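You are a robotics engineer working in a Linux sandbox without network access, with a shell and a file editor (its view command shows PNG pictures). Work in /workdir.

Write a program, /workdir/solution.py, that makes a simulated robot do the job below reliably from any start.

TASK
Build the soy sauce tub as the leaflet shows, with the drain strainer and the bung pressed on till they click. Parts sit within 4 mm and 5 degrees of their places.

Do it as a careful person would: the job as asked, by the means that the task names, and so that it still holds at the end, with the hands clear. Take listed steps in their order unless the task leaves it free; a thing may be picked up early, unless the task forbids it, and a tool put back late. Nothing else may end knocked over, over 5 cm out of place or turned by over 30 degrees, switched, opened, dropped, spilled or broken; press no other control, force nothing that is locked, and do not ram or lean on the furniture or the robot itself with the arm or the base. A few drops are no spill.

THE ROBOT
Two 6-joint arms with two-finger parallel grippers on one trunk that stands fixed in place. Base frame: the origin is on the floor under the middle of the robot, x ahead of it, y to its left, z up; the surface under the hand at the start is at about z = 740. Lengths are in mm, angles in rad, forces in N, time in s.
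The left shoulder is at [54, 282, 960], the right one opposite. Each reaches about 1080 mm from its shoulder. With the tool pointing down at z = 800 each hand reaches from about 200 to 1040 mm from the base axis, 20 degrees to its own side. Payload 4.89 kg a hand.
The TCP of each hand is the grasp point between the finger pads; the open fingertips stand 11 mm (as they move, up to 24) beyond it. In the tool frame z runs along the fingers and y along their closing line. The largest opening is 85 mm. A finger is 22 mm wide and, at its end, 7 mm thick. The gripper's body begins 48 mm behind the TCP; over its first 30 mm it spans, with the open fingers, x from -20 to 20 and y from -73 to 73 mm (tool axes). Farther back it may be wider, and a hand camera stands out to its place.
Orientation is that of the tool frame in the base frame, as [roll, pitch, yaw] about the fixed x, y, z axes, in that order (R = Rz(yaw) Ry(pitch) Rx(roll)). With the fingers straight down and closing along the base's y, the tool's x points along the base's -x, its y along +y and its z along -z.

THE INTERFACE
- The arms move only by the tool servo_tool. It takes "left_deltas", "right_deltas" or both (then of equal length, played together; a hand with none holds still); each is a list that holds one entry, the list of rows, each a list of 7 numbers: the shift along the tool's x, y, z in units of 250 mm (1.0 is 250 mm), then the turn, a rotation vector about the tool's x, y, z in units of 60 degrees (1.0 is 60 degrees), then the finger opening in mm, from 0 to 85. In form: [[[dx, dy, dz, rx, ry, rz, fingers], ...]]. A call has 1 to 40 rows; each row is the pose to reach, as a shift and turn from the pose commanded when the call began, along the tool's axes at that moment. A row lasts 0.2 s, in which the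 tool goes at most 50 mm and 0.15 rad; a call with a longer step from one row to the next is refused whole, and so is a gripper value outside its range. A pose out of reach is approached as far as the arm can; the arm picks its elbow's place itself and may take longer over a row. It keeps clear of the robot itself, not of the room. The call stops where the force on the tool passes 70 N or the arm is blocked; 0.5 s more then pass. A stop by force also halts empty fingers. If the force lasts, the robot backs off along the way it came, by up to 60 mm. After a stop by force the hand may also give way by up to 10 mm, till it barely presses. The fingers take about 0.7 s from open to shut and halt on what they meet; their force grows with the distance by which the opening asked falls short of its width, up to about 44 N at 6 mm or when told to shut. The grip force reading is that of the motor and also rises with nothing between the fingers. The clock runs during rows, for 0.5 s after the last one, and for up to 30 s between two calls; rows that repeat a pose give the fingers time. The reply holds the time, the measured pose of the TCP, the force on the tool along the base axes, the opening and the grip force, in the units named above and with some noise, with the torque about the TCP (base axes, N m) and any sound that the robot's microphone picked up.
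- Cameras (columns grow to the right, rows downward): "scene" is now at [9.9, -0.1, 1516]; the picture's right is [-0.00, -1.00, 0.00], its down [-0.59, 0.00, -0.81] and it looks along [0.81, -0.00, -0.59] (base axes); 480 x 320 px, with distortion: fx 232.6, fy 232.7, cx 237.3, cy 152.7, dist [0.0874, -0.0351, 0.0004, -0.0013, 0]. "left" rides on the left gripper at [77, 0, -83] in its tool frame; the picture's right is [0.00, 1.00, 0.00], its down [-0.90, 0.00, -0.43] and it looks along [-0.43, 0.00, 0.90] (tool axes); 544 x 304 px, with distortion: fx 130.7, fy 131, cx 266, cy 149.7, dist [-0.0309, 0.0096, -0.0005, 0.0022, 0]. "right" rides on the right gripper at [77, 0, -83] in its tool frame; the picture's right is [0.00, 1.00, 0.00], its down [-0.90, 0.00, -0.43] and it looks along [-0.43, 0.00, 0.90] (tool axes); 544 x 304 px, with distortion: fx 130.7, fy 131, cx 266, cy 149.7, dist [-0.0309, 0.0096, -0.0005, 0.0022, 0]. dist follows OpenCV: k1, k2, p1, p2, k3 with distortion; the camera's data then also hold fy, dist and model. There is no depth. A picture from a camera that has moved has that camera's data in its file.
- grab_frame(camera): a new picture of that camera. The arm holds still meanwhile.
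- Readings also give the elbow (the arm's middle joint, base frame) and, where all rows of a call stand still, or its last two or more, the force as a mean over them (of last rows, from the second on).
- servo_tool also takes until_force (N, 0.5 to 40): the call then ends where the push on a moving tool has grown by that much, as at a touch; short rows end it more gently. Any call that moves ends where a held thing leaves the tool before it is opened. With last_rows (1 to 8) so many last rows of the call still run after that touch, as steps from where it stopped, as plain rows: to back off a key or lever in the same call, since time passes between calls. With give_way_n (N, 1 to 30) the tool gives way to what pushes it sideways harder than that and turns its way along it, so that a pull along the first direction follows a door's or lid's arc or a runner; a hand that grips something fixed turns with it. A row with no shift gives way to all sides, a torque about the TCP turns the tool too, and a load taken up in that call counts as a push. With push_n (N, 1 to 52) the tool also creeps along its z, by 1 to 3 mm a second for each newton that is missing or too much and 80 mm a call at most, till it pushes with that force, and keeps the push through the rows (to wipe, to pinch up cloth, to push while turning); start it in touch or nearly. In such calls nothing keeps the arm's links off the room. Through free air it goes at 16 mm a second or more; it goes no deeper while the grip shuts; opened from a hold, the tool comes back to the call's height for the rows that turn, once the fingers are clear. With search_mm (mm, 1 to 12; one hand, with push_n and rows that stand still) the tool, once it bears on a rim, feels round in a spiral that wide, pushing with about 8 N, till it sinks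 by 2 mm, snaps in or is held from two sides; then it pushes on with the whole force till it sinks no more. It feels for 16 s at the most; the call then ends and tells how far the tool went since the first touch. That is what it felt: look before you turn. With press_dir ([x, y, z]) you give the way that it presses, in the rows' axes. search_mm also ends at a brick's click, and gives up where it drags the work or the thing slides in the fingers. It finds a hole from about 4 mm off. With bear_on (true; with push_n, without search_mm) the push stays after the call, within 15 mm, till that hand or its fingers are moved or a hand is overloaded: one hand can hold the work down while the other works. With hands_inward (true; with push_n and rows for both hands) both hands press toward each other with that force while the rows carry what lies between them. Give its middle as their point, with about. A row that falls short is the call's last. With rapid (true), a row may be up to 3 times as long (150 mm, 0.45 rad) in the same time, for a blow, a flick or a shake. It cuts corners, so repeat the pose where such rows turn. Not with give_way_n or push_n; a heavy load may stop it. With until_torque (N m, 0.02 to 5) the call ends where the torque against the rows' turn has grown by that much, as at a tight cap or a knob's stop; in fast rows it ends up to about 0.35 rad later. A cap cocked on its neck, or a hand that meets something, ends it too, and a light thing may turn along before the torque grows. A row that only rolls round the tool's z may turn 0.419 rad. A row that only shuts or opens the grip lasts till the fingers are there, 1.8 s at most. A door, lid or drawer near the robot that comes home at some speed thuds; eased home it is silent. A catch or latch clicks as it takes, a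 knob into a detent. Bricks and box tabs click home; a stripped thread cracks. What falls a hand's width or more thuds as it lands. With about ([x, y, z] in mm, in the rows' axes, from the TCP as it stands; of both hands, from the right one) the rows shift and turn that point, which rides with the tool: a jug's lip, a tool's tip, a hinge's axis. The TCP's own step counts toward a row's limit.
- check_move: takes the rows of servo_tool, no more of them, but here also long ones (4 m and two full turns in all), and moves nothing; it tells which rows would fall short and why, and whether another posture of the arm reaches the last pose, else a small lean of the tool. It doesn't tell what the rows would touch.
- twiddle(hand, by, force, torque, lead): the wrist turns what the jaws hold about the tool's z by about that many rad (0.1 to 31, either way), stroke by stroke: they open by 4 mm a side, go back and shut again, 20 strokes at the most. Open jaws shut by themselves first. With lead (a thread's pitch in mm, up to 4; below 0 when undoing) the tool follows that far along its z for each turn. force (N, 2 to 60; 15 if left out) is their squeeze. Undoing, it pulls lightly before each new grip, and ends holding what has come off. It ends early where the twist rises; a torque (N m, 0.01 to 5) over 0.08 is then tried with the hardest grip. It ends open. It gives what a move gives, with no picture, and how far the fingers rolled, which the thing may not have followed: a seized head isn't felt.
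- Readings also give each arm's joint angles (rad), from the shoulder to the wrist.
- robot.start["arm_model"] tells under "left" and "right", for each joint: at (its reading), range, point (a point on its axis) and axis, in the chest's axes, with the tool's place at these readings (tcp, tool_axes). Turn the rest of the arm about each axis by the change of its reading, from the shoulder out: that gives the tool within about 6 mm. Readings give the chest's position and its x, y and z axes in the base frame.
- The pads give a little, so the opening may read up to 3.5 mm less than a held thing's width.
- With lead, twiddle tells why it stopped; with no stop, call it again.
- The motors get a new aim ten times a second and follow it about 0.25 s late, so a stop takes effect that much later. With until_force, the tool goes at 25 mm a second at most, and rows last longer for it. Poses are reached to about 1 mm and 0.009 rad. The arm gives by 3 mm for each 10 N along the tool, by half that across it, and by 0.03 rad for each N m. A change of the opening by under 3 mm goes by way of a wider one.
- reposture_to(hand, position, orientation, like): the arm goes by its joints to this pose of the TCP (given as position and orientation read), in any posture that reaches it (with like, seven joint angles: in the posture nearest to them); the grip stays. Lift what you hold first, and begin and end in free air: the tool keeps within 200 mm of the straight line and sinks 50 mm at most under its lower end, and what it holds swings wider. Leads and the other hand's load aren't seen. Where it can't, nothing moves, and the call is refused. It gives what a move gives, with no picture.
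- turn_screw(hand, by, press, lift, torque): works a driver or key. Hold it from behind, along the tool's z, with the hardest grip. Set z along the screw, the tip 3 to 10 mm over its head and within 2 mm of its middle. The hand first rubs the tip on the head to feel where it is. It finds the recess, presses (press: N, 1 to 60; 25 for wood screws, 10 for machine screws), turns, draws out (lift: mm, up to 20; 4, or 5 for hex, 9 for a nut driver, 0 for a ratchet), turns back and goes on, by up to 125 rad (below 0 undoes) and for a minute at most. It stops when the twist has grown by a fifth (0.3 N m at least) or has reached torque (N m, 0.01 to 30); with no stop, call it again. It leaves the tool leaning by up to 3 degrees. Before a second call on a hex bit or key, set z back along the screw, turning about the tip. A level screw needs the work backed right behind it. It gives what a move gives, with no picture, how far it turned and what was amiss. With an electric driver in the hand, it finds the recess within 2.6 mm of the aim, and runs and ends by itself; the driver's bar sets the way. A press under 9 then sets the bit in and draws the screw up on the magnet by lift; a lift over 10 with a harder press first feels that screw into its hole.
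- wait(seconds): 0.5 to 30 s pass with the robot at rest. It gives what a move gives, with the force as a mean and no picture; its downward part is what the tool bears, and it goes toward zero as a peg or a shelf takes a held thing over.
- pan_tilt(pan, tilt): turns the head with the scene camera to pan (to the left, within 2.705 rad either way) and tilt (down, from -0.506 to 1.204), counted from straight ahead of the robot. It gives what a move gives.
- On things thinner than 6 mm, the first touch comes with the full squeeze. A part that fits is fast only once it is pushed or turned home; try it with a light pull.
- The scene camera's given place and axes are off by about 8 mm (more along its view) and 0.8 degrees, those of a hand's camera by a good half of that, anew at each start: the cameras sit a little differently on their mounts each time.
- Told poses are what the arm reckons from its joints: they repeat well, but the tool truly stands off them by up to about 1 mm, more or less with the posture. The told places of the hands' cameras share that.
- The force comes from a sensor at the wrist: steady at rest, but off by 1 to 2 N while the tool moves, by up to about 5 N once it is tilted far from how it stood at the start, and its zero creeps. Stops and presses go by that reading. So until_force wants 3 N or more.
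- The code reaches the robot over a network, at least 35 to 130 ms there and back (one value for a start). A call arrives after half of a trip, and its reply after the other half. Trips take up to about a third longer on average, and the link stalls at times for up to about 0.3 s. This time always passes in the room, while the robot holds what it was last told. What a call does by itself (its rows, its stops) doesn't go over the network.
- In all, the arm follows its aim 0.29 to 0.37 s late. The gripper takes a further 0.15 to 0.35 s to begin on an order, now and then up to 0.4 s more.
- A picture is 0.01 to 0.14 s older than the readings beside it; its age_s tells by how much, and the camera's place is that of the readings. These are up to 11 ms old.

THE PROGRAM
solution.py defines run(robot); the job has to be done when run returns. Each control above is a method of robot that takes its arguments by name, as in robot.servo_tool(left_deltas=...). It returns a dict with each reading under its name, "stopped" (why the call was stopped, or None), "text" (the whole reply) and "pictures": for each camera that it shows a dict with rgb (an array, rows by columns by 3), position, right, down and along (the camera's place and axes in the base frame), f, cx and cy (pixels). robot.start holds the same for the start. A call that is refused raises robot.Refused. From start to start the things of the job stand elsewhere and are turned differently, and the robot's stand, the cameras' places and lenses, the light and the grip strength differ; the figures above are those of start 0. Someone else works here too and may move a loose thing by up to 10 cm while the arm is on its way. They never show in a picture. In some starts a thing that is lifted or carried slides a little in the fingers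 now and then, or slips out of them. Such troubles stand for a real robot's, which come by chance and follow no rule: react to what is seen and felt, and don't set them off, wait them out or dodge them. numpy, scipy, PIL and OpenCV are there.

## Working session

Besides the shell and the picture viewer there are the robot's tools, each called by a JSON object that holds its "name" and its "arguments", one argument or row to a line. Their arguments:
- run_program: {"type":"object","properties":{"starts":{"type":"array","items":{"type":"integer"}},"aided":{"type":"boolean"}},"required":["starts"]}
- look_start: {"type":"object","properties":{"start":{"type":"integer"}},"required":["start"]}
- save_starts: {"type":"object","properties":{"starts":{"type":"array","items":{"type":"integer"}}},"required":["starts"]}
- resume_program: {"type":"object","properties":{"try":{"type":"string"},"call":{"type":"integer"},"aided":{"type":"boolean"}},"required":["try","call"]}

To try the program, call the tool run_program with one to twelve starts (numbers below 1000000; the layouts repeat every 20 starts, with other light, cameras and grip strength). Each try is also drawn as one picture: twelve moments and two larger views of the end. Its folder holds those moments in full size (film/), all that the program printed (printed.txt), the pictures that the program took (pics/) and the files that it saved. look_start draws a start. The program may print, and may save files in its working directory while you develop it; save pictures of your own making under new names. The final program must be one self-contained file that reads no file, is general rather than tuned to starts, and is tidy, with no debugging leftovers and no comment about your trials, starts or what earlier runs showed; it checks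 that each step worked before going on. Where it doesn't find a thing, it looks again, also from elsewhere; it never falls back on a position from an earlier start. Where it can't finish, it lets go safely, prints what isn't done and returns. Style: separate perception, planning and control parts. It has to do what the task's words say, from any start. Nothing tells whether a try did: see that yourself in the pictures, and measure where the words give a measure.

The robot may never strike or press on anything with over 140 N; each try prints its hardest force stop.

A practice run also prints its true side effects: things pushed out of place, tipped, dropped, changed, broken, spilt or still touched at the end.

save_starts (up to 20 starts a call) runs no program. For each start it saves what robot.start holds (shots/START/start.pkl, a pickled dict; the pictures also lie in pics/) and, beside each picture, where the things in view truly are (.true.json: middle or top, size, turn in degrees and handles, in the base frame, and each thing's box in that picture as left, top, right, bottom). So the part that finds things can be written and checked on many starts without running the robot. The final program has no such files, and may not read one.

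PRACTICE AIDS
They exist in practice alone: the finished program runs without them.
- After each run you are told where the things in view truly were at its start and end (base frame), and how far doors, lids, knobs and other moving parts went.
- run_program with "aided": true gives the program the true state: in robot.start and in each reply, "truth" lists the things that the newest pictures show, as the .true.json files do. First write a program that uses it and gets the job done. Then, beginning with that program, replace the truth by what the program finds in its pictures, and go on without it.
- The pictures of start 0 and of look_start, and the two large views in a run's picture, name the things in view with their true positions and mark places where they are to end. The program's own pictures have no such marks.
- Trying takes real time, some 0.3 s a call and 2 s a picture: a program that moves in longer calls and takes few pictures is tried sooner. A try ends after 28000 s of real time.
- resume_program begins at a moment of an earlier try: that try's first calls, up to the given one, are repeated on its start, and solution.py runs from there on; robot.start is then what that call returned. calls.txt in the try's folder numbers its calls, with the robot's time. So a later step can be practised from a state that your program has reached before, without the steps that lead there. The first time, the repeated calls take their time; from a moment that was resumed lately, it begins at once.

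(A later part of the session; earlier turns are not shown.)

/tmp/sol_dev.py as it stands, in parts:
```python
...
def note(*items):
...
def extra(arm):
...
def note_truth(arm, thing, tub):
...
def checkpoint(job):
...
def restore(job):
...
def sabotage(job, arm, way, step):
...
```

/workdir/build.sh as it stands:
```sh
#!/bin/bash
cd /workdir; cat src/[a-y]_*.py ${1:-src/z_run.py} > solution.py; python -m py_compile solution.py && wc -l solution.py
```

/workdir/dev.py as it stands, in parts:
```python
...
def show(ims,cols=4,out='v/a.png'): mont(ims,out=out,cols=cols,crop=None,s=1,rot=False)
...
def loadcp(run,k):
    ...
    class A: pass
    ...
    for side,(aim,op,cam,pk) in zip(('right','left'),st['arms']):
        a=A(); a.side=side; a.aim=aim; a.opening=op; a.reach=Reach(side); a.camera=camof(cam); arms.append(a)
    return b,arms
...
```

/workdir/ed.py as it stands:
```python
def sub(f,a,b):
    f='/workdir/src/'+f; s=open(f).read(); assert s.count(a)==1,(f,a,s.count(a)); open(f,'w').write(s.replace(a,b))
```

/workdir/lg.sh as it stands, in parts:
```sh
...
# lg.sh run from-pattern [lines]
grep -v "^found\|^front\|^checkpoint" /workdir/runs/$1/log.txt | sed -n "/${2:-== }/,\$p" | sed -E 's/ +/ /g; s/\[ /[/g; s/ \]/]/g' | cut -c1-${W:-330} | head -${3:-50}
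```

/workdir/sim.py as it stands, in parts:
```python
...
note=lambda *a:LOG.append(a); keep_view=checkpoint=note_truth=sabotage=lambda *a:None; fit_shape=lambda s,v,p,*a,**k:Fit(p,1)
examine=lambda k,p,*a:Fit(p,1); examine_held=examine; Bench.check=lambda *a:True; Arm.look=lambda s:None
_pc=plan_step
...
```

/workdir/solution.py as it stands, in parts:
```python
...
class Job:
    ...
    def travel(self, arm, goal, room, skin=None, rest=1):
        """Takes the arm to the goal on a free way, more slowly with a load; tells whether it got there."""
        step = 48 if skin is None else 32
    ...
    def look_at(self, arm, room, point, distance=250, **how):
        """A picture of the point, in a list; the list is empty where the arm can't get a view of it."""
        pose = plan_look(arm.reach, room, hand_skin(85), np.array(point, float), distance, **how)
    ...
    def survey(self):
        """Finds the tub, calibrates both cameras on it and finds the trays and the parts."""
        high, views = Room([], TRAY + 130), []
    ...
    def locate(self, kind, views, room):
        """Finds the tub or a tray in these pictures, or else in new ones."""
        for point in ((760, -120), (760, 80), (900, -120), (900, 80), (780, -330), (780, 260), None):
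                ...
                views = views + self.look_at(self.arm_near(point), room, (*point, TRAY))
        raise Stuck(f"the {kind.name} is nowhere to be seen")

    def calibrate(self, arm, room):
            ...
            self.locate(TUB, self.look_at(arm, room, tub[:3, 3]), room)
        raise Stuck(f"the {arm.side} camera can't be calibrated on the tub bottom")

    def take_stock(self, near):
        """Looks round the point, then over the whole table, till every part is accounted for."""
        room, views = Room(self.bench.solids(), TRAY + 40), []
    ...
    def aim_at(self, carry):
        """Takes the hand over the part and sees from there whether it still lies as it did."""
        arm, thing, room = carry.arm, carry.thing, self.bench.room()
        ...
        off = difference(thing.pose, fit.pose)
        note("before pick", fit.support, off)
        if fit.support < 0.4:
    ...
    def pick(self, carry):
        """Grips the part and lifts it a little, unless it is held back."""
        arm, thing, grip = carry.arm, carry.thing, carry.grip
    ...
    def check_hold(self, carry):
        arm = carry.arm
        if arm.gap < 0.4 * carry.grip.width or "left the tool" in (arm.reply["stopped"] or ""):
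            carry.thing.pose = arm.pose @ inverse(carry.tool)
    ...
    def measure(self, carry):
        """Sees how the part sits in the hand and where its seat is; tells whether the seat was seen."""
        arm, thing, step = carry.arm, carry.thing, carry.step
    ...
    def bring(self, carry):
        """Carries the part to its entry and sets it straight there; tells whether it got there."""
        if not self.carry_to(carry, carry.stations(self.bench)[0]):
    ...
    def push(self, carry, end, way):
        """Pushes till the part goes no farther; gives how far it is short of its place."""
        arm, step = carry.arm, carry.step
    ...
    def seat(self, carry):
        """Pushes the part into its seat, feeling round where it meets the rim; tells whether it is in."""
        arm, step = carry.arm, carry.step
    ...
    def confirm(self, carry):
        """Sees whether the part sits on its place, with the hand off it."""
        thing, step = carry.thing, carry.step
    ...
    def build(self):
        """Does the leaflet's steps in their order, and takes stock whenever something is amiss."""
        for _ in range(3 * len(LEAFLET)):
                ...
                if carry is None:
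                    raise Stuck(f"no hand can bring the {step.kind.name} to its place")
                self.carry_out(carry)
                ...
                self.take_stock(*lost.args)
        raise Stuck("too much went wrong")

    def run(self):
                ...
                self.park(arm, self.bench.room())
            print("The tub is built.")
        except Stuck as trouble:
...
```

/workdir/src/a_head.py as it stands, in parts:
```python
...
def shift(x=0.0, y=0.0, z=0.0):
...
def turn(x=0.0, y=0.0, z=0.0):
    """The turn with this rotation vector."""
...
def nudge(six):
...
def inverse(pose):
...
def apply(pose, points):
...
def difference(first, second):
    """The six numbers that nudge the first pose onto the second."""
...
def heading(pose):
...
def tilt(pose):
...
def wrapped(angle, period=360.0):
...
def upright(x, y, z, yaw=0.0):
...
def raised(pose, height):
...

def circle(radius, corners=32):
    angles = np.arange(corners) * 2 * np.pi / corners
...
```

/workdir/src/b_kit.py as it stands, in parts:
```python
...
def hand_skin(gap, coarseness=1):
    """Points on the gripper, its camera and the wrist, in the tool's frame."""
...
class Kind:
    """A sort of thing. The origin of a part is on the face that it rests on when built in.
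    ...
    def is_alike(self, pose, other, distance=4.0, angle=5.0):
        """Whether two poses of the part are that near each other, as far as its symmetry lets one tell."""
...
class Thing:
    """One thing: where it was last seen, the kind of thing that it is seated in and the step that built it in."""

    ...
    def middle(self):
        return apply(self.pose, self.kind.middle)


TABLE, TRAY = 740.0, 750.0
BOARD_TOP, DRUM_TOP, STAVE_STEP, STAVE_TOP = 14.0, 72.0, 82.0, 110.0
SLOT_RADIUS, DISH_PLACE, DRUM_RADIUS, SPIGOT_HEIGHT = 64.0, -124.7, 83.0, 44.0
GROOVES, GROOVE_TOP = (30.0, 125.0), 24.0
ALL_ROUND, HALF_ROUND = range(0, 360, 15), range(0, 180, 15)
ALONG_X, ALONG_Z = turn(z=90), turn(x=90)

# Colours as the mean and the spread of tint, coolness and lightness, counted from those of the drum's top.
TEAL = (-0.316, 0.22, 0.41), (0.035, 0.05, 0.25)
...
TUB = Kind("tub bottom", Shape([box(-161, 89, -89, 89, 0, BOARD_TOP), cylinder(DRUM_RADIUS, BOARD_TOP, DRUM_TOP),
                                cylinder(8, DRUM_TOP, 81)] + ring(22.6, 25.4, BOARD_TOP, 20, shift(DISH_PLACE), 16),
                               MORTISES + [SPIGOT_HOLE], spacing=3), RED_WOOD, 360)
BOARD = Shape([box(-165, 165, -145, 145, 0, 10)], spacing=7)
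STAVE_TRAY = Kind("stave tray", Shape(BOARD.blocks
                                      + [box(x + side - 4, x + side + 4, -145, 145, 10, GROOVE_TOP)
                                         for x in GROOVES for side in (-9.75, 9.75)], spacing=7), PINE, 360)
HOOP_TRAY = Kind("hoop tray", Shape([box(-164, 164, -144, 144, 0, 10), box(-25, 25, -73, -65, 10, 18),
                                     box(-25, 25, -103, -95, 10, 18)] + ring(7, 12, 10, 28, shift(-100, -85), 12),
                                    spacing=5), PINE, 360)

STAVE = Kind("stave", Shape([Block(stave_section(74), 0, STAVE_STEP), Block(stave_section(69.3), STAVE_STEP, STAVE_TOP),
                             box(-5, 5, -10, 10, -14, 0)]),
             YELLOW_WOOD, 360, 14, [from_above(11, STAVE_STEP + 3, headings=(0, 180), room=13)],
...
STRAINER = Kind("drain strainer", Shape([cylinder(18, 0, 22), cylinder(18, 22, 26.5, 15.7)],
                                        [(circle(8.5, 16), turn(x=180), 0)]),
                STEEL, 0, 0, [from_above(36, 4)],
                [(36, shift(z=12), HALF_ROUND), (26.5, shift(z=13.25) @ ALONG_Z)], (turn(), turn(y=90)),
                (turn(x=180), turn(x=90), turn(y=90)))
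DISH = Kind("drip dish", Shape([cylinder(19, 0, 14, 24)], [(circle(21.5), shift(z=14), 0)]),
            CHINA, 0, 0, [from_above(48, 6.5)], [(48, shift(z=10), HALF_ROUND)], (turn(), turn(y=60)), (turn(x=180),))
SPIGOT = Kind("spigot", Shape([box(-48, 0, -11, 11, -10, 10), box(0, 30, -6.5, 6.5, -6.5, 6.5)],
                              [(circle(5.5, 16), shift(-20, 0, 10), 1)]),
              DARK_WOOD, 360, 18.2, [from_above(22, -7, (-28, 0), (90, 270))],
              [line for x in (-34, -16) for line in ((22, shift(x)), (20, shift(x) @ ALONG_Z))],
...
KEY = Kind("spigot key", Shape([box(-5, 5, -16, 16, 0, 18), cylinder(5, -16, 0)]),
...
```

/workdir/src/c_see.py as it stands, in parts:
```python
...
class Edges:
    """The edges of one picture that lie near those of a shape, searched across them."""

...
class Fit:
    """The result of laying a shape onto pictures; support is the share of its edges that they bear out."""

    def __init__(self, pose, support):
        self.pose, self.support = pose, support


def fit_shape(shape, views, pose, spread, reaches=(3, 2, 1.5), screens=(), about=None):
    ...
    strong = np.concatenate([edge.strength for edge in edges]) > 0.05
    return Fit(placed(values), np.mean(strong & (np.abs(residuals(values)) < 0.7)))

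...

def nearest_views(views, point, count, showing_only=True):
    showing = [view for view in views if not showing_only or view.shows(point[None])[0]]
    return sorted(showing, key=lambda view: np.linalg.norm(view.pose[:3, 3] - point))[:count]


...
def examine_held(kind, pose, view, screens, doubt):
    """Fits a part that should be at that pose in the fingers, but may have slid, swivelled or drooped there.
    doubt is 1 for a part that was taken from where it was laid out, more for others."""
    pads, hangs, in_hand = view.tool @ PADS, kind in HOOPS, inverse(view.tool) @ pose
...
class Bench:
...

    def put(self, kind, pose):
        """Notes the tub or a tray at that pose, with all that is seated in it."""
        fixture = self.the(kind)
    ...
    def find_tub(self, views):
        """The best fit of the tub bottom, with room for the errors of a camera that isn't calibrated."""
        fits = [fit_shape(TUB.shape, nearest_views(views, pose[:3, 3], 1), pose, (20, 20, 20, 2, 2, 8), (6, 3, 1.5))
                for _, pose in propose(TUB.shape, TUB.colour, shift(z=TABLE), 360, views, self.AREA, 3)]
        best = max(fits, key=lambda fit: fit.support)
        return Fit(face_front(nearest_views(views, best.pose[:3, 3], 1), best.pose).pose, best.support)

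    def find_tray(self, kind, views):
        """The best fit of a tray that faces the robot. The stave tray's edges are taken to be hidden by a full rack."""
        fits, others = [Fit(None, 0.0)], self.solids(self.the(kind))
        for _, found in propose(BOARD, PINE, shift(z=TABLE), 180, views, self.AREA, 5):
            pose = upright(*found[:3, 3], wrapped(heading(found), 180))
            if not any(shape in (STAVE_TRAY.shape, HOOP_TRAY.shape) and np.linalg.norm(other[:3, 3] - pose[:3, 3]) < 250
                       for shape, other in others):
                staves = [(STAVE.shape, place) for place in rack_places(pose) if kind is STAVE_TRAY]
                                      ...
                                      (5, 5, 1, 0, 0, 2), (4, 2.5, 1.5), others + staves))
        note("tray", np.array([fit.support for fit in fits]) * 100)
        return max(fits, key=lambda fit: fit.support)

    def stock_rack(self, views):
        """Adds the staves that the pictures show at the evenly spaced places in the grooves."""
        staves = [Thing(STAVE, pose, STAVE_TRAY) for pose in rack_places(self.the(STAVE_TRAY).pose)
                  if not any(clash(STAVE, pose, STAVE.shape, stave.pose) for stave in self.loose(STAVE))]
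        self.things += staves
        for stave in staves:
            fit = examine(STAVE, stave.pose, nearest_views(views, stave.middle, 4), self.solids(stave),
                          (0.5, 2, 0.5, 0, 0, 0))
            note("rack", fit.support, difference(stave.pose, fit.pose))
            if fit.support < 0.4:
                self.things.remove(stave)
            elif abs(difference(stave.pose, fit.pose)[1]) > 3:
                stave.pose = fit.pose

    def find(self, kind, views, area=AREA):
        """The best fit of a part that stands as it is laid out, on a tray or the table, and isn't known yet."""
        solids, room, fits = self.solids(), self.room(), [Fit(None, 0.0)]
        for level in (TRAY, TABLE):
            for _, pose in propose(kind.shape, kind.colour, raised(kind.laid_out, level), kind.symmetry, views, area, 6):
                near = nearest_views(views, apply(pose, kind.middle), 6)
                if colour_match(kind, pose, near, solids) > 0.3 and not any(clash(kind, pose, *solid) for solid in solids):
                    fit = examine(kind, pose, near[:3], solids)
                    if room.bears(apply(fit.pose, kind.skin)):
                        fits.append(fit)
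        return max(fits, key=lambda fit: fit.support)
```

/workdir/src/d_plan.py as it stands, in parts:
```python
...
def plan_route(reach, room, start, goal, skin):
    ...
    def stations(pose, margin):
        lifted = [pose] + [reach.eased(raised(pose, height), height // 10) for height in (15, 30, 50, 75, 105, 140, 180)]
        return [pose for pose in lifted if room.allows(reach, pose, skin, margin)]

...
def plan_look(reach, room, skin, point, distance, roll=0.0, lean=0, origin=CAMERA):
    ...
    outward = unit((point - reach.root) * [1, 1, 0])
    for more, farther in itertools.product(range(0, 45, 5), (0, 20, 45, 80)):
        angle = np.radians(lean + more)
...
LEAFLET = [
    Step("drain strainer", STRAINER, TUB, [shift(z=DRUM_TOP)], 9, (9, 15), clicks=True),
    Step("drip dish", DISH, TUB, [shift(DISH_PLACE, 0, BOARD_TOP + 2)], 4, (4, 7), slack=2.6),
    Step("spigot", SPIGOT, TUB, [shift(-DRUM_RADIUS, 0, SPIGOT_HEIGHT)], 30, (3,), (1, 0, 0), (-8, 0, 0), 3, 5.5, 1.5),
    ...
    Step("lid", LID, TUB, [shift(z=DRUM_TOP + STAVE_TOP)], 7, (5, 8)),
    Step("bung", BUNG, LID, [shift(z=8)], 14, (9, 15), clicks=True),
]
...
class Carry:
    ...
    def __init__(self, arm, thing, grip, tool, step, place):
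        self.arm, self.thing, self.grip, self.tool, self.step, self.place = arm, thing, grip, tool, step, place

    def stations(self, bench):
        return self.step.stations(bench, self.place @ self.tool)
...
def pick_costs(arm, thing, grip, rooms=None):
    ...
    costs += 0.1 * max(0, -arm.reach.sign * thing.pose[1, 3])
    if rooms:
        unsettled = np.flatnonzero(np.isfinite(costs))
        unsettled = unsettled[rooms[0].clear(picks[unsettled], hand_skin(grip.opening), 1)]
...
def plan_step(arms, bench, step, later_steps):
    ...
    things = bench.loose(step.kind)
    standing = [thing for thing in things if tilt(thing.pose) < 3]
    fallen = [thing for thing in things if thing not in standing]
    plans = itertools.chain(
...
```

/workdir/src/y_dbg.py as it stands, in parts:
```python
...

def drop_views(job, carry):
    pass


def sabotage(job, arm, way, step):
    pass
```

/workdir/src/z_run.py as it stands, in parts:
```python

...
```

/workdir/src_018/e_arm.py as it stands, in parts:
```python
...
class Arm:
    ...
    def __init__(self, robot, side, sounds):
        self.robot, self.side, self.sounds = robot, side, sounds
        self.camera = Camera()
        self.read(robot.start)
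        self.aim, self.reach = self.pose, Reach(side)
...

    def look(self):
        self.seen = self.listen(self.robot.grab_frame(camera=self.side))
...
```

```bash
cd /workdir && cp -r src src_019 && python3 - <<'E'
from ed import sub
# ---- geometry / kit
sub('a_head.py','''def circle(radius''','''def around(point, reach):
    """The square area (x0, x1, y0, y1) round the point."""
    return point[0] - reach, point[0] + reach, point[1] - reach, point[1] + reach


def circle(radius''')
sub('b_kit.py','''"""One thing: where it was last seen, the kind of thing that it is seated in and the step that built it in."""''','''"""One thing: where it was last seen, the kind of thing that carries it and the step that built it in."""''')
sub('b_kit.py','''        return apply(self.pose, self.kind.middle)

''','''        return apply(self.pose, self.kind.middle)

    @property
    def stands(self):
        return tilt(self.pose) < 3

    @property
    def racked(self):
        return self.kind is STAVE and self.on is STAVE_TRAY and self.stands

''')
sub('b_kit.py','''
STAVE = Kind(''','''TRAYS = STAVE_TRAY, HOOP_TRAY

STAVE = Kind(''')
# ---- perception
sub('c_see.py','''    """The result of laying a shape onto pictures; support is the share of its edges that they bear out."""

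    def __init__(self, pose, support):
        self.pose, self.support = pose, support
''','''    """The result of laying a shape onto pictures: of `count` edge points in view, they bear out the share `support`."""

    def __init__(self, pose, support, count=0):
        self.pose, self.support, self.count = pose, support, count


def best_of(fits):
    return max(fits, key=lambda fit: fit.support, default=Fit(None, 0.0))
''')
sub('c_see.py','''np.mean(strong & (np.abs(residuals(values)) < 0.7)))''','''np.mean(strong & (np.abs(residuals(values)) < 0.7)), len(strong))''')
sub('c_see.py','''        best = max(fits, key=lambda fit: fit.support)
        return Fit(face_front''','''        best = best_of(fits)
        return Fit(face_front''')
sub('c_see.py','''fits, others = [Fit(None, 0.0)], self.solids(self.the(kind))''','''fits, others = [], self.solids()''')
sub('c_see.py','''            if not any(shape in (STAVE_TRAY.shape, HOOP_TRAY.shape) and np.linalg.norm(other[:3, 3] - pose[:3, 3]) < 250
                       for shape, other in others):''','''            if all(np.linalg.norm(thing.middle - pose[:3, 3]) > 250 for thing in self.things if thing.kind in TRAYS):''')
sub('c_see.py','''        note("tray", np.array([fit.support for fit in fits]) * 100)
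        return max(fits, key=lambda fit: fit.support)
''','''        note("tray", np.array([fit.support for fit in fits]) * 100)
        return best_of(fits)

    def follow(self, kind, views):
        """Finds the tub or a tray anew, as far as the pictures show it: it may have been moved."""
        fixture, fits = self.the(kind), []
        near = nearest_views(views, fixture.middle, 4, within=380)
        if not near:
            return
        shape, symmetry, yaw = (TUB.shape, 360, heading(fixture.pose)) if kind is TUB else (BOARD, 180, 0)
        found = propose(shape, kind.colour, shift(z=TABLE), symmetry, near, around(fixture.pose[:2, 3], 120), 4)
        for _, pose in [(0, fixture.pose)] + found:
            pose = upright(*pose[:2, 3], TABLE, yaw + wrapped(heading(pose) - yaw, 180))
            load = [(thing.kind.shape, pose @ inverse(fixture.pose) @ thing.pose if thing.on is kind else thing.pose)
                    for thing in self.things if thing is not fixture]
            fits.append(fit_shape(kind.shape, near, pose, (4, 4, 1, 0, 0, 2), (4, 2.5, 1.5), load))
        fits[0].support += 0.05
        note("follow", kind.name, np.array([fit.support for fit in fits]) * 100, difference(fixture.pose, best_of(fits).pose))
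        if best_of(fits).support > 0.6:
            self.put(kind, best_of(fits).pose)

    def review(self, views):
        """Refits the loose parts that the pictures show. Forgets and gives back those that they don't bear out."""
        gone = []
        for thing in [thing for kind in PARTS for thing in self.loose(kind)]:
            fit = self.refit(thing, nearest_views(views, thing.middle, 3, within=330))
            if fit.count > 40 and (fit.support < 0.4 or not thing.kind.is_alike(thing.pose, fit.pose, 5, 6)):
                note("gone", thing.kind.name, thing.middle, fit.support, fit.count, difference(thing.pose, fit.pose))
                gone.append(thing)
        self.things = [thing for thing in self.things if thing not in gone]
        return gone

    def refit(self, thing, views):
        """Fits a loose part near where it was last seen."""
        askew = not thing.stands
        return examine(thing.kind, thing.pose, views, self.solids(thing),
                       (2, 2, 0.3, askew, askew, 0 if thing.racked else 2))

    def sits(self, thing, views):
        """Whether the pictures show a part on the place where it has been put."""
        spread = (2, 0.5, 0.5, 1, 1, 1) if thing.kind is SPIGOT else (1, 1, 1, 1, 1, 1)
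        fit = fit_shape(thing.kind.shape, views, thing.pose, spread, screens=self.solids(thing))
        note("after", thing.kind.name, fit.support, fit.count, difference(thing.pose, fit.pose))
        if fit.support < 0.45 or not thing.kind.is_alike(thing.pose, fit.pose):
            return False
        if thing.kind is SPIGOT:
            thing.pose = thing.pose @ shift(*difference(thing.pose, fit.pose)[:2])
        return True
''')
sub('c_see.py','''        """Refits the loose parts that the pictures show. Forgets and gives back those that they don't bear out."""''','''        """Forgets the loose parts that the pictures don't bear out, and gives them back."""''')
sub('c_see.py','''solids, room, fits = self.solids(), self.room(), [Fit(None, 0.0)]''','''solids, room, fits = self.solids(), self.room(), []''')
sub('c_see.py','''                        fits.append(fit)
        return max(fits, key=lambda fit: fit.support)''','''                        fits.append(fit)
        return best_of(fits)

    def identify(self, kind, views, area, hints):
        """The best fit of a missing part, however it lies. hints are poses in which it may well be; they and an
        upright pose are preferred where they fit about as well."""
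        free = Hunt(kind, views, self).best(area)
        if kind in HOOPS and tilt(free.pose) > 90:
            free.pose = free.pose @ shift(z=2 * kind.middle[2]) @ turn(x=180)
        if tilt(free.pose) < 10:
            level = upright(*free.pose[:3, 3], heading(free.pose))
            hints = hints + [raised(level, -self.room().spare(apply(level, kind.skin), -2).min())]
        fits = [examine(kind, pose, nearest_views(views, apply(pose, kind.middle), 4), self.solids(), (2, 2, 0.5, 0, 0, 2))
                for pose in hints]
        hinted = best_of(fit for fit in fits if fit.count > 40)
        note("identify", kind.name, "free", free.support, apply(free.pose, kind.middle), tilt(free.pose), "hints", np.array([fit.support for fit in fits]) * 100)
        return hinted if hinted.support > max(free.support - 0.06, 0) else free

    def add(self, kind, pose):
        """Notes a loose part, and the tray that it lies on. A stave that stands in a groove is in line with it."""
        thing = Thing(kind, pose)
        for tray in map(self.the, TRAYS):
            local = inverse(tray.pose) @ pose
            if np.all(np.abs(apply(local, kind.middle)[:2]) < (165, 145)):
                thing.on = tray.kind
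            for groove in GROOVES:
                place = upright(groove, local[1, 3], GROOVE_TOP, 180 * round(heading(local) / 180))
                if kind is STAVE and thing.on is tray.kind is STAVE_TRAY and kind.is_alike(local, place, 4, 6):
                    thing.pose = tray.pose @ place
        self.things.append(thing)
        return thing''')
sub('c_see.py','''def nearest_views(views, point, count, showing_only=True):
    showing = [view for view in views if not showing_only or view.shows(point[None])[0]]
    return sorted(showing, key=lambda view: np.linalg.norm(view.pose[:3, 3] - point))[:count]
''','''def nearest_views(views, point, count, showing_only=True, within=np.inf):
    def distance(view):
        return np.linalg.norm(view.pose[:3, 3] - point)

    return sorted((view for view in views if distance(view) < within and (not showing_only or view.shows(point[None])[0])),
                  key=distance)[:count]
''')
sub('c_see.py','''"""Notes the tub or a tray at that pose, with all that is seated in it."""''','''"""Notes the tub or a tray at that pose, with all that it carries."""''')
sub('c_see.py','''    def put(self, kind, pose):''','''    def wary_room(self):
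        """The room with space for a stray part on and beside all that is known."""
        room = Room(self.solids(), TRAY + 50)
        room.heights = cv2.dilate(room.heights, np.ones((81, 81), np.uint8)) + 60
        return room

    def put(self, kind, pose):''')
# ---- planning
sub('d_plan.py','''for height in (15, 30, 50, 75, 105, 140, 180)]''','''
                           for height in (15, 30, 50, 75, 105, 140, 180, 230, 290)]''')
sub('d_plan.py','''height // 10) 
''','''height // 10)
''')
sub('d_plan.py','''(0, 20, 45, 80))''','''(0, 20, 45, 80, 125))''')
sub('d_plan.py','''    if rooms:
        unsettled''','''    for steps in (inverse(failed) @ picks for failed in arm.failed_picks):
        costs += 25 * ((np.linalg.norm(steps[:, :3, 3], axis=1) < 25) & (np.trace(steps, axis1=1, axis2=2) > 3.85))
    if rooms:
        unsettled''')
sub('d_plan.py','''    standing = [thing for thing in things if tilt(thing.pose) < 3]
    fallen = [thing for thing in things if thing not in standing]''','''    standing, fallen = [thing for thing in things if thing.stands], [thing for thing in things if not thing.stands]''')
# ---- control
sub('e_arm.py','''        self.camera = Camera()
''','''        self.camera, self.failed_picks = Camera(), []
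''')
sub('e_arm.py','''    def look(self):''','''    def set_down(self):
        """Lowers what the hand holds till it touches something."""
        self.move(raised(self.aim, TABLE - self.aim[2, 3]), step=5, until_force=4)

    def wait(self, seconds):
        self.read(self.robot.wait(seconds=seconds))

    def look(self):''')
E
cat > src/f_job.py <<'E'


# ======================================================================================================
# The job
# ======================================================================================================

class Lost(Exception):
    """Something is not as it was thought to be: the point round which to look, and the part in doubt, if any."""


class Job:
    VIEWS = {"right": ((700, -350), (870, -350), (740, -40)), "left": ((700, 300), (870, 330), (870, 150), (700, 130))}
    MORE_VIEWS = ((620, -200), (780, -520), (920, -200), (620, 0), (780, 240), (620, 420), (920, 440), (940, 60))
    TCP = np.zeros(3)

    def __init__(self, robot):
        self.sounds, self.bench = [], Bench()
        self.arms = [Arm(robot, side, self.sounds) for side in ("right", "left")]
        self.parked, self.troubles = set(), (Stuck, robot.Refused)

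    # Getting about ------------------------------------------------------------------------------------

    def travel(self, arm, goal, room, skin=None, rest=1):
        """Takes the arm to the goal on a free way, more slowly with a load; tells whether it got there."""
        step = 48 if skin is None else 32
        skin = hand_skin(round(arm.opening)) if skin is None else skin
        way = plan_route(arm.reach, room, arm.aim, goal, skin)
        if way is None:
            note("NO WAY", arm.aim[:3, 3], goal[:3, 3])
            return False
        self.parked.discard(arm)
        sabotage(self, arm, way, step)
        return arm.move(*way, step=step, rest=rest) and (not rest or np.linalg.norm(difference(goal, arm.pose)) < 5)

    def park(self, arm, room):
        if arm not in self.parked and self.travel(arm, shift(500, 480 * arm.reach.sign, 1020) @ turn(y=180), room, rest=0):
            self.parked.add(arm)

    def make_way(self, arm, room):
        for other in self.arms:
            if other is not arm:
                self.park(other, room)

    def look_at(self, arm, room, point, distance=250, **how):
        """A picture of the point, in a list; the list is empty where the arm can't get a view of it."""
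        pose = plan_look(arm.reach, room, hand_skin(85), np.array(point, float), distance, **how)
        if pose is None:
            return []
        self.make_way(arm, room)
        arm.opening = 85
        return [arm.look()] if self.travel(arm, pose, room) else []

    def arm_near(self, point):
        return self.arms[int(point[1] > 0)]

    # Finding things -----------------------------------------------------------------------------------

    def survey(self):
        """Finds the tub, calibrates both cameras on it and finds the trays and the parts."""
        high, views = Room([], TRAY + 130), []
        for arm in self.arms:
            for point in self.VIEWS[arm.side]:
                views += self.look_at(arm, high, (*point, TRAY))
            if self.bench.the(TUB) is None:
                self.locate(TUB, views[-1:], high)
            views += self.calibrate(arm, high)
        for kind in TRAYS:
            self.locate(kind, views, high)
        for point in self.MORE_VIEWS:
            self.bench.stock_rack(views)
            for kind in self.bench.missing():
                fit = self.bench.find(kind, views)
                note("found", kind.name, fit.support)
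                if fit.support >= Bench.SURE:
                    self.bench.add(kind, fit.pose)
            if not self.bench.missing():
                return
            views += self.look_at(self.arm_near(point), high, (*point, TRAY))
        self.take_stock(self.bench.the(TUB).middle)

    def locate(self, kind, views, room):
        """Finds the tub or a tray in these pictures, or else in new ones."""
        for point in ((760, -120), (760, 80), (900, -120), (900, 80), (780, -330), (780, 260), None):
            fit = self.bench.find_tub(views[-1:]) if kind is TUB else self.bench.find_tray(kind, views)
            note("located", kind.name, fit.support)
            if fit.support >= Bench.SURE:
                return self.bench.put(kind, fit.pose)
            if point:
                views = views + self.look_at(self.arm_near(point), room, (*point, TRAY))
        raise Stuck(f"the {kind.name} is nowhere to be seen")

    def calibrate(self, arm, room):
        for _ in range(3):
            tub, views = self.bench.the(TUB).pose, []
            for roll, lean in ((0, 40), (-80, 15), (0, 15), (80, 15)):
                views += self.look_at(arm, room, apply(tub, (0, 0, DRUM_TOP)), 90, roll=roll, lean=lean, origin=self.TCP)
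            if len(views) > 2:
                fit = calibrate(views, tub)
                note("calibrated", fit.support, arm.camera.mount_error, fit.pose[:3, 3], heading(fit.pose))
                front = face_front(views, fit.pose)
                if fit.support > 0.8 and front.support > 0.6:
                    self.bench.put(TUB, front.pose)
                    return views
            arm.camera = Camera()
            self.locate(TUB, self.look_at(arm, room, tub[:3, 3]), room)
        raise Stuck(f"the {arm.side} camera can't be calibrated on the tub bottom")

    def take_stock(self, near, suspect=None):
        """Looks round the point, then over the whole table, till every part is accounted for."""
        bench, views, gone = self.bench, [], []
        x, y = np.clip(near[:2], (700, -520), (900, 400))
        rounds = [(self.arm_near(near), around((x, y), 250),
                   [(x + dx, y + dy) for dx, dy in ((0, 0), (-110, -80), (-110, 80), (40, 90), (40, -90))])]
        for arm in sorted(self.arms, key=lambda arm: arm is not self.arm_near(near)):
            points = [point for point in self.MORE_VIEWS if self.arm_near(point) is arm]
            rounds.append((arm, around((790, 290 * arm.reach.sign), 350), [*self.VIEWS[arm.side], *points]))
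        self.arms[0].wait(2)
        for arm, area, points in rounds:
            room = bench.wary_room()
            fresh = [view for point in points for view in self.look_at(arm, room, (*point, TRAY), 240)]
            views += fresh
            for kind in (TUB, *TRAYS):
                bench.follow(kind, fresh)
            if suspect in bench.things:
                bench.things.remove(suspect)
                gone.append(suspect)
            gone += bench.review(fresh)
            while views and any(self.search(kind, views, area, gone) for kind in bench.missing()):
                pass
            if not bench.missing():
                return
            note("MISSING", [kind.name for kind in bench.missing()])

    def search(self, kind, views, area, gone):
        """Takes a close look at the likeliest places of a missing part; tells whether it was found. It may
        still be where one of the parts that are gone was, or have dropped into its seat."""
        bench, step = self.bench, self.to_do()[0]
        seats = [step.base(bench) @ step.places[0]] if step.kind is kind else []
        hints = seats + [thing.pose for thing in gone if thing.kind is kind
                         and not any(clash(kind, thing.pose, kind.shape, other.pose) for other in bench.loose(kind))]
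        for _ in range(2):
            guess = bench.identify(kind, views, area, hints)
            if guess.support < 0.35:
                break
            middle, close = apply(guess.pose, kind.middle), []
            room = Room(bench.solids() + [(kind.shape, raised(guess.pose, 15))], TRAY + 30)
            for roll, lean in ((0, 30), (-100, 10), (100, 10)):
                close += self.look_at(self.arm_near(middle), room, middle, 55 + kind.shape.radius / 3,
                                      roll=roll, lean=lean, origin=self.TCP)
            fit = bench.identify(kind, close + nearest_views(views, middle, 2), around(middle, 50), hints + [guess.pose])
            views += close
            note("searched", kind.name, fit.support, apply(fit.pose, kind.middle), tilt(fit.pose), heading(fit.pose), len(close))
            if fit.support >= 0.6:
                thing = bench.add(kind, fit.pose)
                if any(kind.is_alike(fit.pose, seat, 3.5, 4) for seat in seats) and self.has_clicked(step):
                    thing.on, thing.step = step.fixture, step
                return True
        return False

    # Handling one part --------------------------------------------------------------------------------

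    def aim_at(self, carry):
        """Takes the hand over the part and sees from there whether it still lies as it did."""
        arm, thing, room = carry.arm, carry.thing, self.bench.room()
        self.make_way(arm, room)
        arm.opening = carry.grip.opening
        if not self.travel(arm, carry.hover(), room):
            arm.failed_picks.append(thing.pose @ carry.tool)
            raise Lost(arm.pose[:3, 3])
        fit = self.bench.refit(thing, [arm.look()])
        off = difference(thing.pose, fit.pose)
        note("before pick", fit.support, fit.count, off)
        if fit.support < 0.4:
            arm.failed_picks.append(thing.pose @ carry.tool)
            raise Lost(thing.middle, thing)
        thing.pose = thing.pose @ shift(off[0]) if thing.racked and abs(off[1]) < 4 else fit.pose

    def pick(self, carry):
        """Grips the part and lifts it a little, unless it is held back."""
        arm, thing, grip = carry.arm, carry.thing, carry.grip
        pick = thing.pose @ carry.tool
        if arm.move(raised(pick, carry.hover()[2, 3] - pick[2, 3] - 12), pick, step=10, rest=1, until_force=8):
            arm.set_fingers(0)
            note("gripped", arm.gap, arm.pose[:3, 3] - pick[:3, 3], arm.force)
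            if max(grip.width - 3.5, grip.width / 2) < arm.gap < grip.width + 3.5:
                carry.tool = carry.tool @ nudge(difference(pick, arm.pose) * (1, 0, 1, 0, 1, 0))
                free = arm.move(raised(arm.aim, 19), step=5, rest=1, until_force=4)
                note("lifted", free, arm.pose[2, 3] - pick[2, 3], arm.force)
                self.check_hold(carry)
                if free:
                    return
                arm.move(raised(arm.aim, pick[2, 3] - arm.pose[2, 3]), step=5, rest=1, until_force=8)
            arm.set_fingers(grip.opening)
        note("PICK FAILED", arm.pose[:3, 3] - pick[:3, 3], arm.force)
        arm.move(raised(arm.aim, carry.hover()[2, 3] - pick[2, 3]), step=15)
        arm.failed_picks.append(pick)
        raise Lost(thing.middle, thing)

    def check_hold(self, carry):
        arm, thing = carry.arm, carry.thing
        if arm.gap < 0.4 * carry.grip.width or "left the tool" in (arm.reply["stopped"] or ""):
            thing.pose = arm.pose @ inverse(carry.tool)
            note("DROPPED", thing.pose[:3, 3], extra(arm))
            self.bench.things.remove(thing)
            raise Lost(thing.middle)

    def measure(self, carry):
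        """Sees how the part sits in the hand and where its seat is; tells whether the seat was seen."""
        arm, thing, step = carry.arm, carry.thing, carry.step
        view, expected = arm.look(), arm.pose @ inverse(carry.tool)
        fit = examine_held(thing.kind, expected, view, self.bench.solids(thing), 1 if carry.stood else 3)
        slid = np.linalg.norm(difference(expected, fit.pose)[:3]) > 4.5
        known = carry.stood and thing.kind in (STRAINER, KEY) and not slid
        thing.pose, thing.on = expected if known or fit.support < 0.5 else fit.pose, None
        carry.tool = inverse(thing.pose) @ arm.pose
        return step.on is None or self.bench.check(step.fixture, [view])

    def bring(self, carry):
        """Carries the part to its entry and sets it straight there; tells whether it got there."""
        arrived = self.travel(carry.arm, carry.stations(self.bench)[0], self.bench.room(carry.thing), carry.skin())
        self.check_hold(carry)
        for _ in range(3):
            if not (arrived and self.measure(carry)):
                return False
            entry = carry.stations(self.bench)[0]
            if np.abs(difference(carry.arm.aim, entry)).max() < 5:
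                break
            carry.arm.move(entry, step=10, rest=1, until_force=6)
            self.check_hold(carry)
        return True

    def has_clicked(self, step):
        """Whether the part was heard to click home and not to come off since, if it is one that clicks."""
        return not step.clicks or [sound for sound in self.sounds if sound in ("snap", "pop")][-1:] == ["snap"]

    def push(self, carry, end, way):
        """Pushes till the part goes no farther; gives how far it is short of its place."""
        arm, step = carry.arm, carry.step
        short = (end[:3, 3] - arm.pose[:3, 3]) @ way
        for count, force in enumerate(step.forces + step.forces[-1:]):
            arm.move(shift(*way * (short + step.beyond)) @ arm.aim, step=4, rest=1, until_force=force)
            self.check_hold(carry)
            before, short = short, (end[:3, 3] - arm.pose[:3, 3]) @ way
            note("push", force, short, arm.pose[:3, 3] - end[:3, 3], arm.force)
            at_rest = count + 1 >= len(step.forces) and before - short < 0.4
            if short > step.depth - 2 and count + 1 >= min(len(step.forces), 2) or (
                    (short < 0.7 or at_rest) and self.has_clicked(step)):
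                break
        return short

    def seat(self, carry):
        """Pushes the part into its seat, feeling round where it meets the rim; tells whether it is in."""
        arm, step = carry.arm, carry.step
        for width in (4, 6, 8, 8):
            (_, mouth, end), way = carry.stations(self.bench), step.base(self.bench)[:3, :3] @ step.way
            arm.move(mouth, step=8, rest=1, until_force=6)
            note("mouth", width, arm.pose[:3, 3] - mouth[:3, 3], arm.force)
            self.check_hold(carry)
            short = self.push(carry, end, way)
            if short > step.slack and step.feel:
                arm.send([arm.aim] * 2, push_n=step.feel, search_mm=width, press_dir=(way @ arm.aim[:3, :3]).tolist())
                note("SEARCH", arm.pose[:3, 3] - end[:3, 3], arm.force, extra(arm))
                short = self.push(carry, end, way)
            if short <= step.slack and self.has_clicked(step):
                return True
            arm.move(shift(*way * min(short - step.depth - 9, -5)) @ arm.aim, step=8, rest=1)
            self.check_hold(carry)
            self.measure(carry)
        return False

    def let_go(self, carry):
        arm, thing = carry.arm, carry.thing
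        thing.pose = arm.pose @ inverse(carry.tool)
        arm.set_fingers(carry.grip.release)
        arm.move(carry.hover(), step=15, rest=1)

    def put_back(self, carry, pose):
        """Returns the part to where it lay, or else sets it down on what is below it."""
        carry.step, carry.place = Step("its old place", carry.thing.kind, None, [pose], 14, (5,), feel=3), pose
        if not (self.bring(carry) and self.seat(carry)):
            carry.arm.set_down()
        self.let_go(carry)

    def confirm(self, carry):
        """Sees whether the part sits on its place, with the hand off it."""
        thing, step, views = carry.thing, carry.step, [carry.arm.look()]
        if step.on:
            self.bench.check(step.fixture, views)
        thing.pose, thing.on = step.base(self.bench) @ carry.place, step.fixture
        note_truth(carry.arm, thing, self.bench.the(TUB).pose)
        if not (self.bench.sits(thing, views) and self.has_clicked(step)):
            raise Lost(thing.middle, thing)
        thing.step = step if step in LEAFLET else None

    def carry_out(self, carry):
        thing, step = carry.thing, carry.step
        note("==", step.name, carry.arm.side, thing.pose[:2, 3], 180 - tilt(carry.tool), carry.grip.width, carry.arm.reply["time_s"])
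        self.sounds.clear()
        self.aim_at(carry)
        origin = thing.pose
        self.pick(carry)
        if not (self.bring(carry) and self.seat(carry)):
            seat = carry.stations(self.bench)[2][:3, 3]
            note("PUT BACK")
            carry.arm.failed_picks.append(origin @ carry.tool)
            self.put_back(carry, origin)
            raise Lost(seat)
        self.let_go(carry)
        self.confirm(carry)

    # The whole ----------------------------------------------------------------------------------------

    def to_do(self):
        return [step for step in LEAFLET if not any(thing.step is step for thing in self.bench.things)]

    def advance(self):
        """Does the next step of the leaflet, or brings a fallen part nearer to it."""
        step, *later = self.to_do()
        for looked_again in (False, True):
            carry = plan_step(self.arms, self.bench, step, [other for other in later if other.kind is step.kind])
            if carry:
                return self.carry_out(carry)
            note("NO PLAN", step.name)
            if not looked_again:
                thing = next(iter(self.bench.loose(step.kind)), None)
                self.take_stock((thing or self.bench.the(TUB)).middle, thing)
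                if self.to_do()[:1] != [step]:
                    return None
        raise Stuck(f"no hand can bring the {step.kind.name} to its place" if self.bench.loose(step.kind)
                    else f"the {step.kind.name} is nowhere to be seen")

    def inspect(self):
        """Looks the finished tub over, in case a part that shows from outside has been knocked off its place."""
        bench, arm = self.bench, self.arm_near(self.bench.the(TUB).middle)
        for kinds in ((BUNG, LID, NARROW_HOOP), (KEY, SPIGOT, DISH, BROAD_HOOP)):
            views = self.look_at(arm, bench.room(), bench.the(kinds[0]).middle, 50, lean=30, origin=self.TCP)
            bench.check(TUB, views)
            for thing in map(bench.the, kinds):
                if not bench.sits(thing, views):
                    thing.step = None
                    raise Lost(thing.middle, thing)

    def build(self):
        """Does the leaflet's steps in their order, and takes stock whenever something is amiss."""
        for _ in range(3 * len(LEAFLET)):
            checkpoint(self)
            try:
                if not self.to_do():
                    return self.inspect()
                self.advance()
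            except Lost as lost:
                self.take_stock(*lost.args)
        raise Stuck("too much went wrong")

    def withdraw(self):
        """Sets down whatever a hand still holds and takes both hands out of the way."""
        for arm in self.arms:
            if arm.opening == 0 and arm.gap > 1:
                arm.set_down()
                arm.set_fingers(min(arm.gap + 12, 85))
            self.park(arm, self.bench.room() if not self.to_do() else self.bench.wary_room())

    def run(self):
        try:
            if not restore(self):
                self.survey()
            self.build()
            print("The tub is built.")
        except self.troubles as trouble:
            print(f"Stopped: {trouble}. Not done: {', '.join(step.name for step in self.to_do()) or 'the last check'}.")
        self.withdraw()
E
python3 - <<'E'
import sys; sys.path.insert(0,'/workdir')
from ed import sub
sub('d_plan.py','''self.arm, self.thing, self.grip, self.tool, self.step, self.place = arm, thing, grip, tool, step, place
''','''self.arm, self.thing, self.grip, self.tool, self.step, self.place = arm, thing, grip, tool, step, place
        self.stood = thing.stands and grip in thing.kind.grips
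''')
sub('c_see.py','''doubt is 1 for a part that was taken from where it was laid out, more for others."""''','''doubt is 1 for a part that stood upright when it was gripped, more for others."""''')
sub('d_plan.py','''(9, 15), clicks=True),
    Step("drip''','''(9, 15, 25), clicks=True),
    Step("drip''')
sub('d_plan.py','''14, (9, 15), clicks=True)''','''14, (9, 15, 25), clicks=True)''')
E
cd /workdir; grep -n "heard" runs/018_start{1,3,10}/log.txt | cut -c1-150; W=200 ./lg.sh 018_start3 "== drain" 12;  W=200 ./lg.sh 018_start3 "== bung" 14; cat fake.py | head -40
```

```text
runs/018_start1/log.txt:55:heard snap
runs/018_start1/log.txt:389:heard snap
runs/018_start3/log.txt:54:heard snap
runs/018_start3/log.txt:378:heard snap
runs/018_start10/log.txt:54:heard snap
runs/018_start10/log.txt:377:heard snap
== drain strainer right [901.1 -414.7] 0.00 27.20
 view 15 70.30
before pick 0.64 [0.7 0.3 -0.1 0. 0. -0.3]
gripped 35.50 [0.6 -0.2 0.4] [0.3 -0.2 0.2]
 torque [2. 5. 3.]
lifted True 19.31 [0.3 0.1 -0.8] [0. 4. -1.]
 view 16 81.40
in hand 0.79 0.54 [1.3 0.2 -1.9 -0.1 1.5 -0.]
tub 0.96 [-0.6 -1.1 0. 0.1 -0. -0.]
mouth 0 [0.4 -0.3 -0.] [0. -0.1 -0.3]
heard snap
push 9 -0.43 [-0.1 0.2 -0.4] [-0.1 0.8 0.2]
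== bung left [661.8 165.3] 20.00 557.60
 view 72 561.70
before pick 0.88 [1. -0.2 0.1 0. 0. 0.1]
gripped 27.80 [0.3 0. -0.] [0.3 0.4 -0.3]
 torque [-7. 1. 0.]
lifted True 19.38 [-0.8 0.4 -0.6] [-9. -14. 1.]
 view 73 572.60
in hand 0.82 0.45 [0. -0.6 -0.1 -0.5 -0.5 0.]
tub 0.75 [-0.4 1. 0.1 0.1 -0. -0.9]
mouth 0 [0.6 0.7 0.1] [0.1 0.6 -0.5]
heard snap
push 9 2.00 [0.3 0.6 2.] [-0.5 1. 1.2]
push 15 1.80 [0.1 0.7 1.8] [-1.6 1.8 14.9]
 view 74 581.60
"""kinematic stand-in for the robot: checks row limits and counts time"""
import pickle,numpy as np
from scipy.spatial.transform import Rotation as Ro
class Fake:
    class Refused(Exception): pass
    def __init__(s,st):
        s.start=pickle.load(open(f'/workdir/shots/{st}/start.pkl','rb')); s.rep=dict(s.start); s.t=0
    def servo_tool(s,**k):
        for side in ('left','right'):
            if side+'_deltas' not in k: continue
            rows=np.array(k[side+'_deltas'][0]); assert 1<=len(rows)<=40
            P=np.vstack([np.zeros(3),rows[:,:3]*250]); Q=Ro.from_rotvec(np.vstack([np.zeros(3),rows[:,3:6]*np.pi/3]))
            assert np.linalg.norm(np.diff(P,axis=0),axis=1).max()<=50,'step'; assert (Q[:-1].inv()*Q[1:]).magnitude().max()<=.15,('turn',(Q[:-1].inv()*Q[1:]).magnitude().max())
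            R=Ro.from_euler('xyz',s.rep[side+'_orientation']); s.rep[side+'_position']=list(s.rep[side+'_position']+R.apply(P[-1])); s.rep[side+'_orientation']=list((R*Q[-1]).as_euler('xyz'))
            s.rep[side+'_finger_gap']=rows[-1,6]
        s.t+=.2*len(rows)+.6; s.rep['time_s']=s.t; return dict(s.rep)
    def grab_frame(s,camera): return s.start
```

```bash
cd /workdir && python3 - <<'E'
from ed import sub
sub('f_job.py','''            at_rest = count + 1 >= len(step.forces) and before - short < 0.4
            if short > step.depth - 2 and count + 1 >= min(len(step.forces), 2) or (
                    (short < 0.7 or at_rest) and self.has_clicked(step)):
                break''','''            on_rim, at_rest = count and short > step.depth - 2, count and before - short < 0.4
            if on_rim or (short < 0.7 or at_rest) and self.has_clicked(step):
                break''')
sub('y_dbg.py','''def drop_views(job, carry):
    pass


''','')
s=open('sim.py').read()
s=s.replace("Bench.check=lambda *a:True;","Bench.check=Bench.sits=Job.has_clicked=lambda *a:True;")
open('sim.py','w').write(s)
s=open('resc.py').read().replace("a.side=side;","a.side=side; a.failed_picks=[];"); open('resc.py','w').write(s)
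s=open('dev.py').read().replace("a=A(); a.side=side;","a=A(); a.failed_picks=[]; a.side=side;"); open('dev.py','w').write(s)
E
(python3 sim.py 0 1 2 3 4 5 6 7 8 9 > /tmp/s0.txt 2>&1 &) ; python3 sim.py 10 11 12 13 14 15 16 17 18 19 > /tmp/s1.txt 2>&1; sleep 10; cat /tmp/s0.txt /tmp/s1.txt | cut -c1-260
```

```text
The tub is built.
0 [871.6 -30.4] 9 sim 456 cpu 12 slowest 0.7 r10 l0 r0 r0 l50(05) r35(00) r40(01) l40(02) l30(11) l25(12) l30(10) l35(13) l0(14) l30(04) l25(03) l10(15) r0 r0 l20 l20
The tub is built.
1 [845.  -22.3] -2 sim 453 cpu 11 slowest 0.7 r5 l0 r0 r0 l50(05) r30(00) r40(01) l30(04) l30(11) l25(12) l30(10) l0(13) l0(14) l30(03) l5(02) l0(15) r0 r0 l15 l15
The tub is built.
2 [859.9 -33.1] -5 sim 445 cpu 11 slowest 0.7 r10 l0 r0 r0 r50(00) r40(01) l40(02) l25(05) l35(13) l25(12) l30(11) l40(10) l0(15) l15(04) l10(03) l0(14) r0 r0 l25 l20
The tub is built.
3 [840.6 -60.6] -9 sim 435 cpu 12 slowest 0.7 r0 l0 r0 r0 r35(00) r40(01) l45(02) l30(05) l30(11) l25(12) l25(13) l5(14) l40(10) l15(04) l25(03) l0(15) r0 r0 l25 l20
The tub is built.
4 [868.  -33.3] -2 sim 445 cpu 12 slowest 0.7 r10 l0 r0 r0 r50(00) r40(01) r50(02) l30(05) l30(11) l25(12) l30(10) l30(13) l0(14) l30(04) l30(03) l5(15) r0 r0 l25 l20
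The tub is built.
5 [849. -32.] 0 sim 454 cpu 12 slowest 0.7 r5 l0 r0 r0 l50(05) r30(00) r40(01) l30(04) l30(11) l30(12) l30(10) l30(13) l0(14) l30(03) l10(02) l5(15) r0 r0 l20 l20
The tub is built.
6 [862.6 -46. ] 8 sim 457 cpu 12 slowest 0.7 r5 l0 r0 r0 l50(05) r30(00) r40(01) l40(02) l30(11) l25(12) l30(10) l30(13) l0(14) l25(04) l25(03) l10(15) r0 r0 l20 l20
The tub is built.
7 [873.8 -66.8] -6 sim 441 cpu 11 slowest 0.7 r10 l0 r0 r0 r50(00) r40(01) r50(02) l35(05) l35(13) l30(11) l25(12) l40(10) l25(14) l35(04) l35(03) l15(15) r0 r0 l40 l25
The tub is built.
8 [860.9 -37.5] -4 sim 448 cpu 11 slowest 0.7 r10 l0 r0 r0 r50(00) r40(01) l40(02) l30(05) l30(11) l25(12) l30(13) l40(10) l5(14) l30(04) l25(03) l5(15) r0 r0 l25 l20
The tub is built.
9 [872.  -67.4] 1 sim 447 cpu 11 slowest 0.7 r5 l0 r0 r0 r50(00) r40(01) r50(02) l40(03) l35(13) l25(12) l30(11) l40(10) l0(14) l30(05) l30(04) l15(15) r0 r0 l30 l25
The tub is built.
10 [870.9 -64.5] -4 sim 448 cpu 12 slowest 0.7 r5 l0 r0 r0 r50(00) r40(01) r50(02) l35(05) l35(13) l25(12) l30(11) l40(10) l5(14) l30(04) l25(03) l15(15) r0 r0 l35 l25
The tub is built.
11 [843.  -31.3] -2 sim 454 cpu 12 slowest 0.7 r5 l0 r0 r0 l50(05) r30(00) r40(01) l30(04) l30(11) l25(12) l30(10) l0(13) l0(14) l30(03) l5(02) l0(15) r0 r0 l15 l15
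The tub is built.
12 [826. -73.] 0 sim 452 cpu 12 slowest 0.7 r0 l0 r0 r0 l50(05) r30(00) r40(01) l30(04) l25(12) l30(11) l30(10) l30(13) l0(14) l30(03) l10(02) l5(15) r0 r0 l20 l20
The tub is built.
13 [870. -74.] 0 sim 445 cpu 12 slowest 0.7 r5 l0 r0 r0 r50(00) r40(01) r50(02) l40(03) l35(13) l30(11) l40(10) l30(12) l0(14) l30(05) l30(04) l15(15) r0 r0 l35 l25
The tub is built.
14 [873.  -66.9] -3 sim 447 cpu 12 slowest 0.7 r10 l0 r0 r0 r50(00) r40(01) r50(02) l35(05) l35(13) l30(11) l40(10) l30(12) l0(14) l35(04) l25(03) l15(15) r0 r0 l35 l25
The tub is built.
15 [872.  -72.3] -2 sim 446 cpu 12 slowest 0.7 r5 l0 r0 r0 r50(00) r40(01) r50(02) l40(03) l35(13) l25(12) l30(11) l40(10) l0(14) l30(05) l30(04) l15(15) r0 r0 l35 l25
The tub is built.
16 [834.5 -36.7] 10 sim 456 cpu 12 slowest 0.7 r5 l0 r0 r0 l35(13) r30(00) r40(01) l30(05) l25(12) l30(11) l40(10) l0(02) l0(15) l25(04) l25(03) l0(14) r0 r0 l15 l15
The tub is built.
17 [845.  -32.1] 3 sim 454 cpu 12 slowest 0.7 r5 l0 r0 r0 l35(13) r30(00) r40(01) l30(05) l25(12) l30(11) l40(10) l0(02) l0(14) l30(04) l10(03) l0(15) r0 r0 l15 l20
The tub is built.
18 [840.8 -55.8] -6 sim 438 cpu 11 slowest 0.7 r0 l0 r0 r0 r40(00) r40(01) l40(02) l30(05) l30(11) l30(12) l25(13) l40(10) l25(14) l15(04) l10(03) l0(15) r0 r0 l25 l20
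The tub is built.
19 [857.  -58.6] -1 sim 441 cpu 11 slowest 0.7 r5 l0 r0 r0 r50(00) r40(01) r50(02) l35(05) l30(11) l25(12) l30(10) l30(13) l0(14) l30(04) l30(03) l5(15) r0 r0 l25 l25
```

```bash
cd /workdir && ./build.sh
```

```text
2038 solution.py
```

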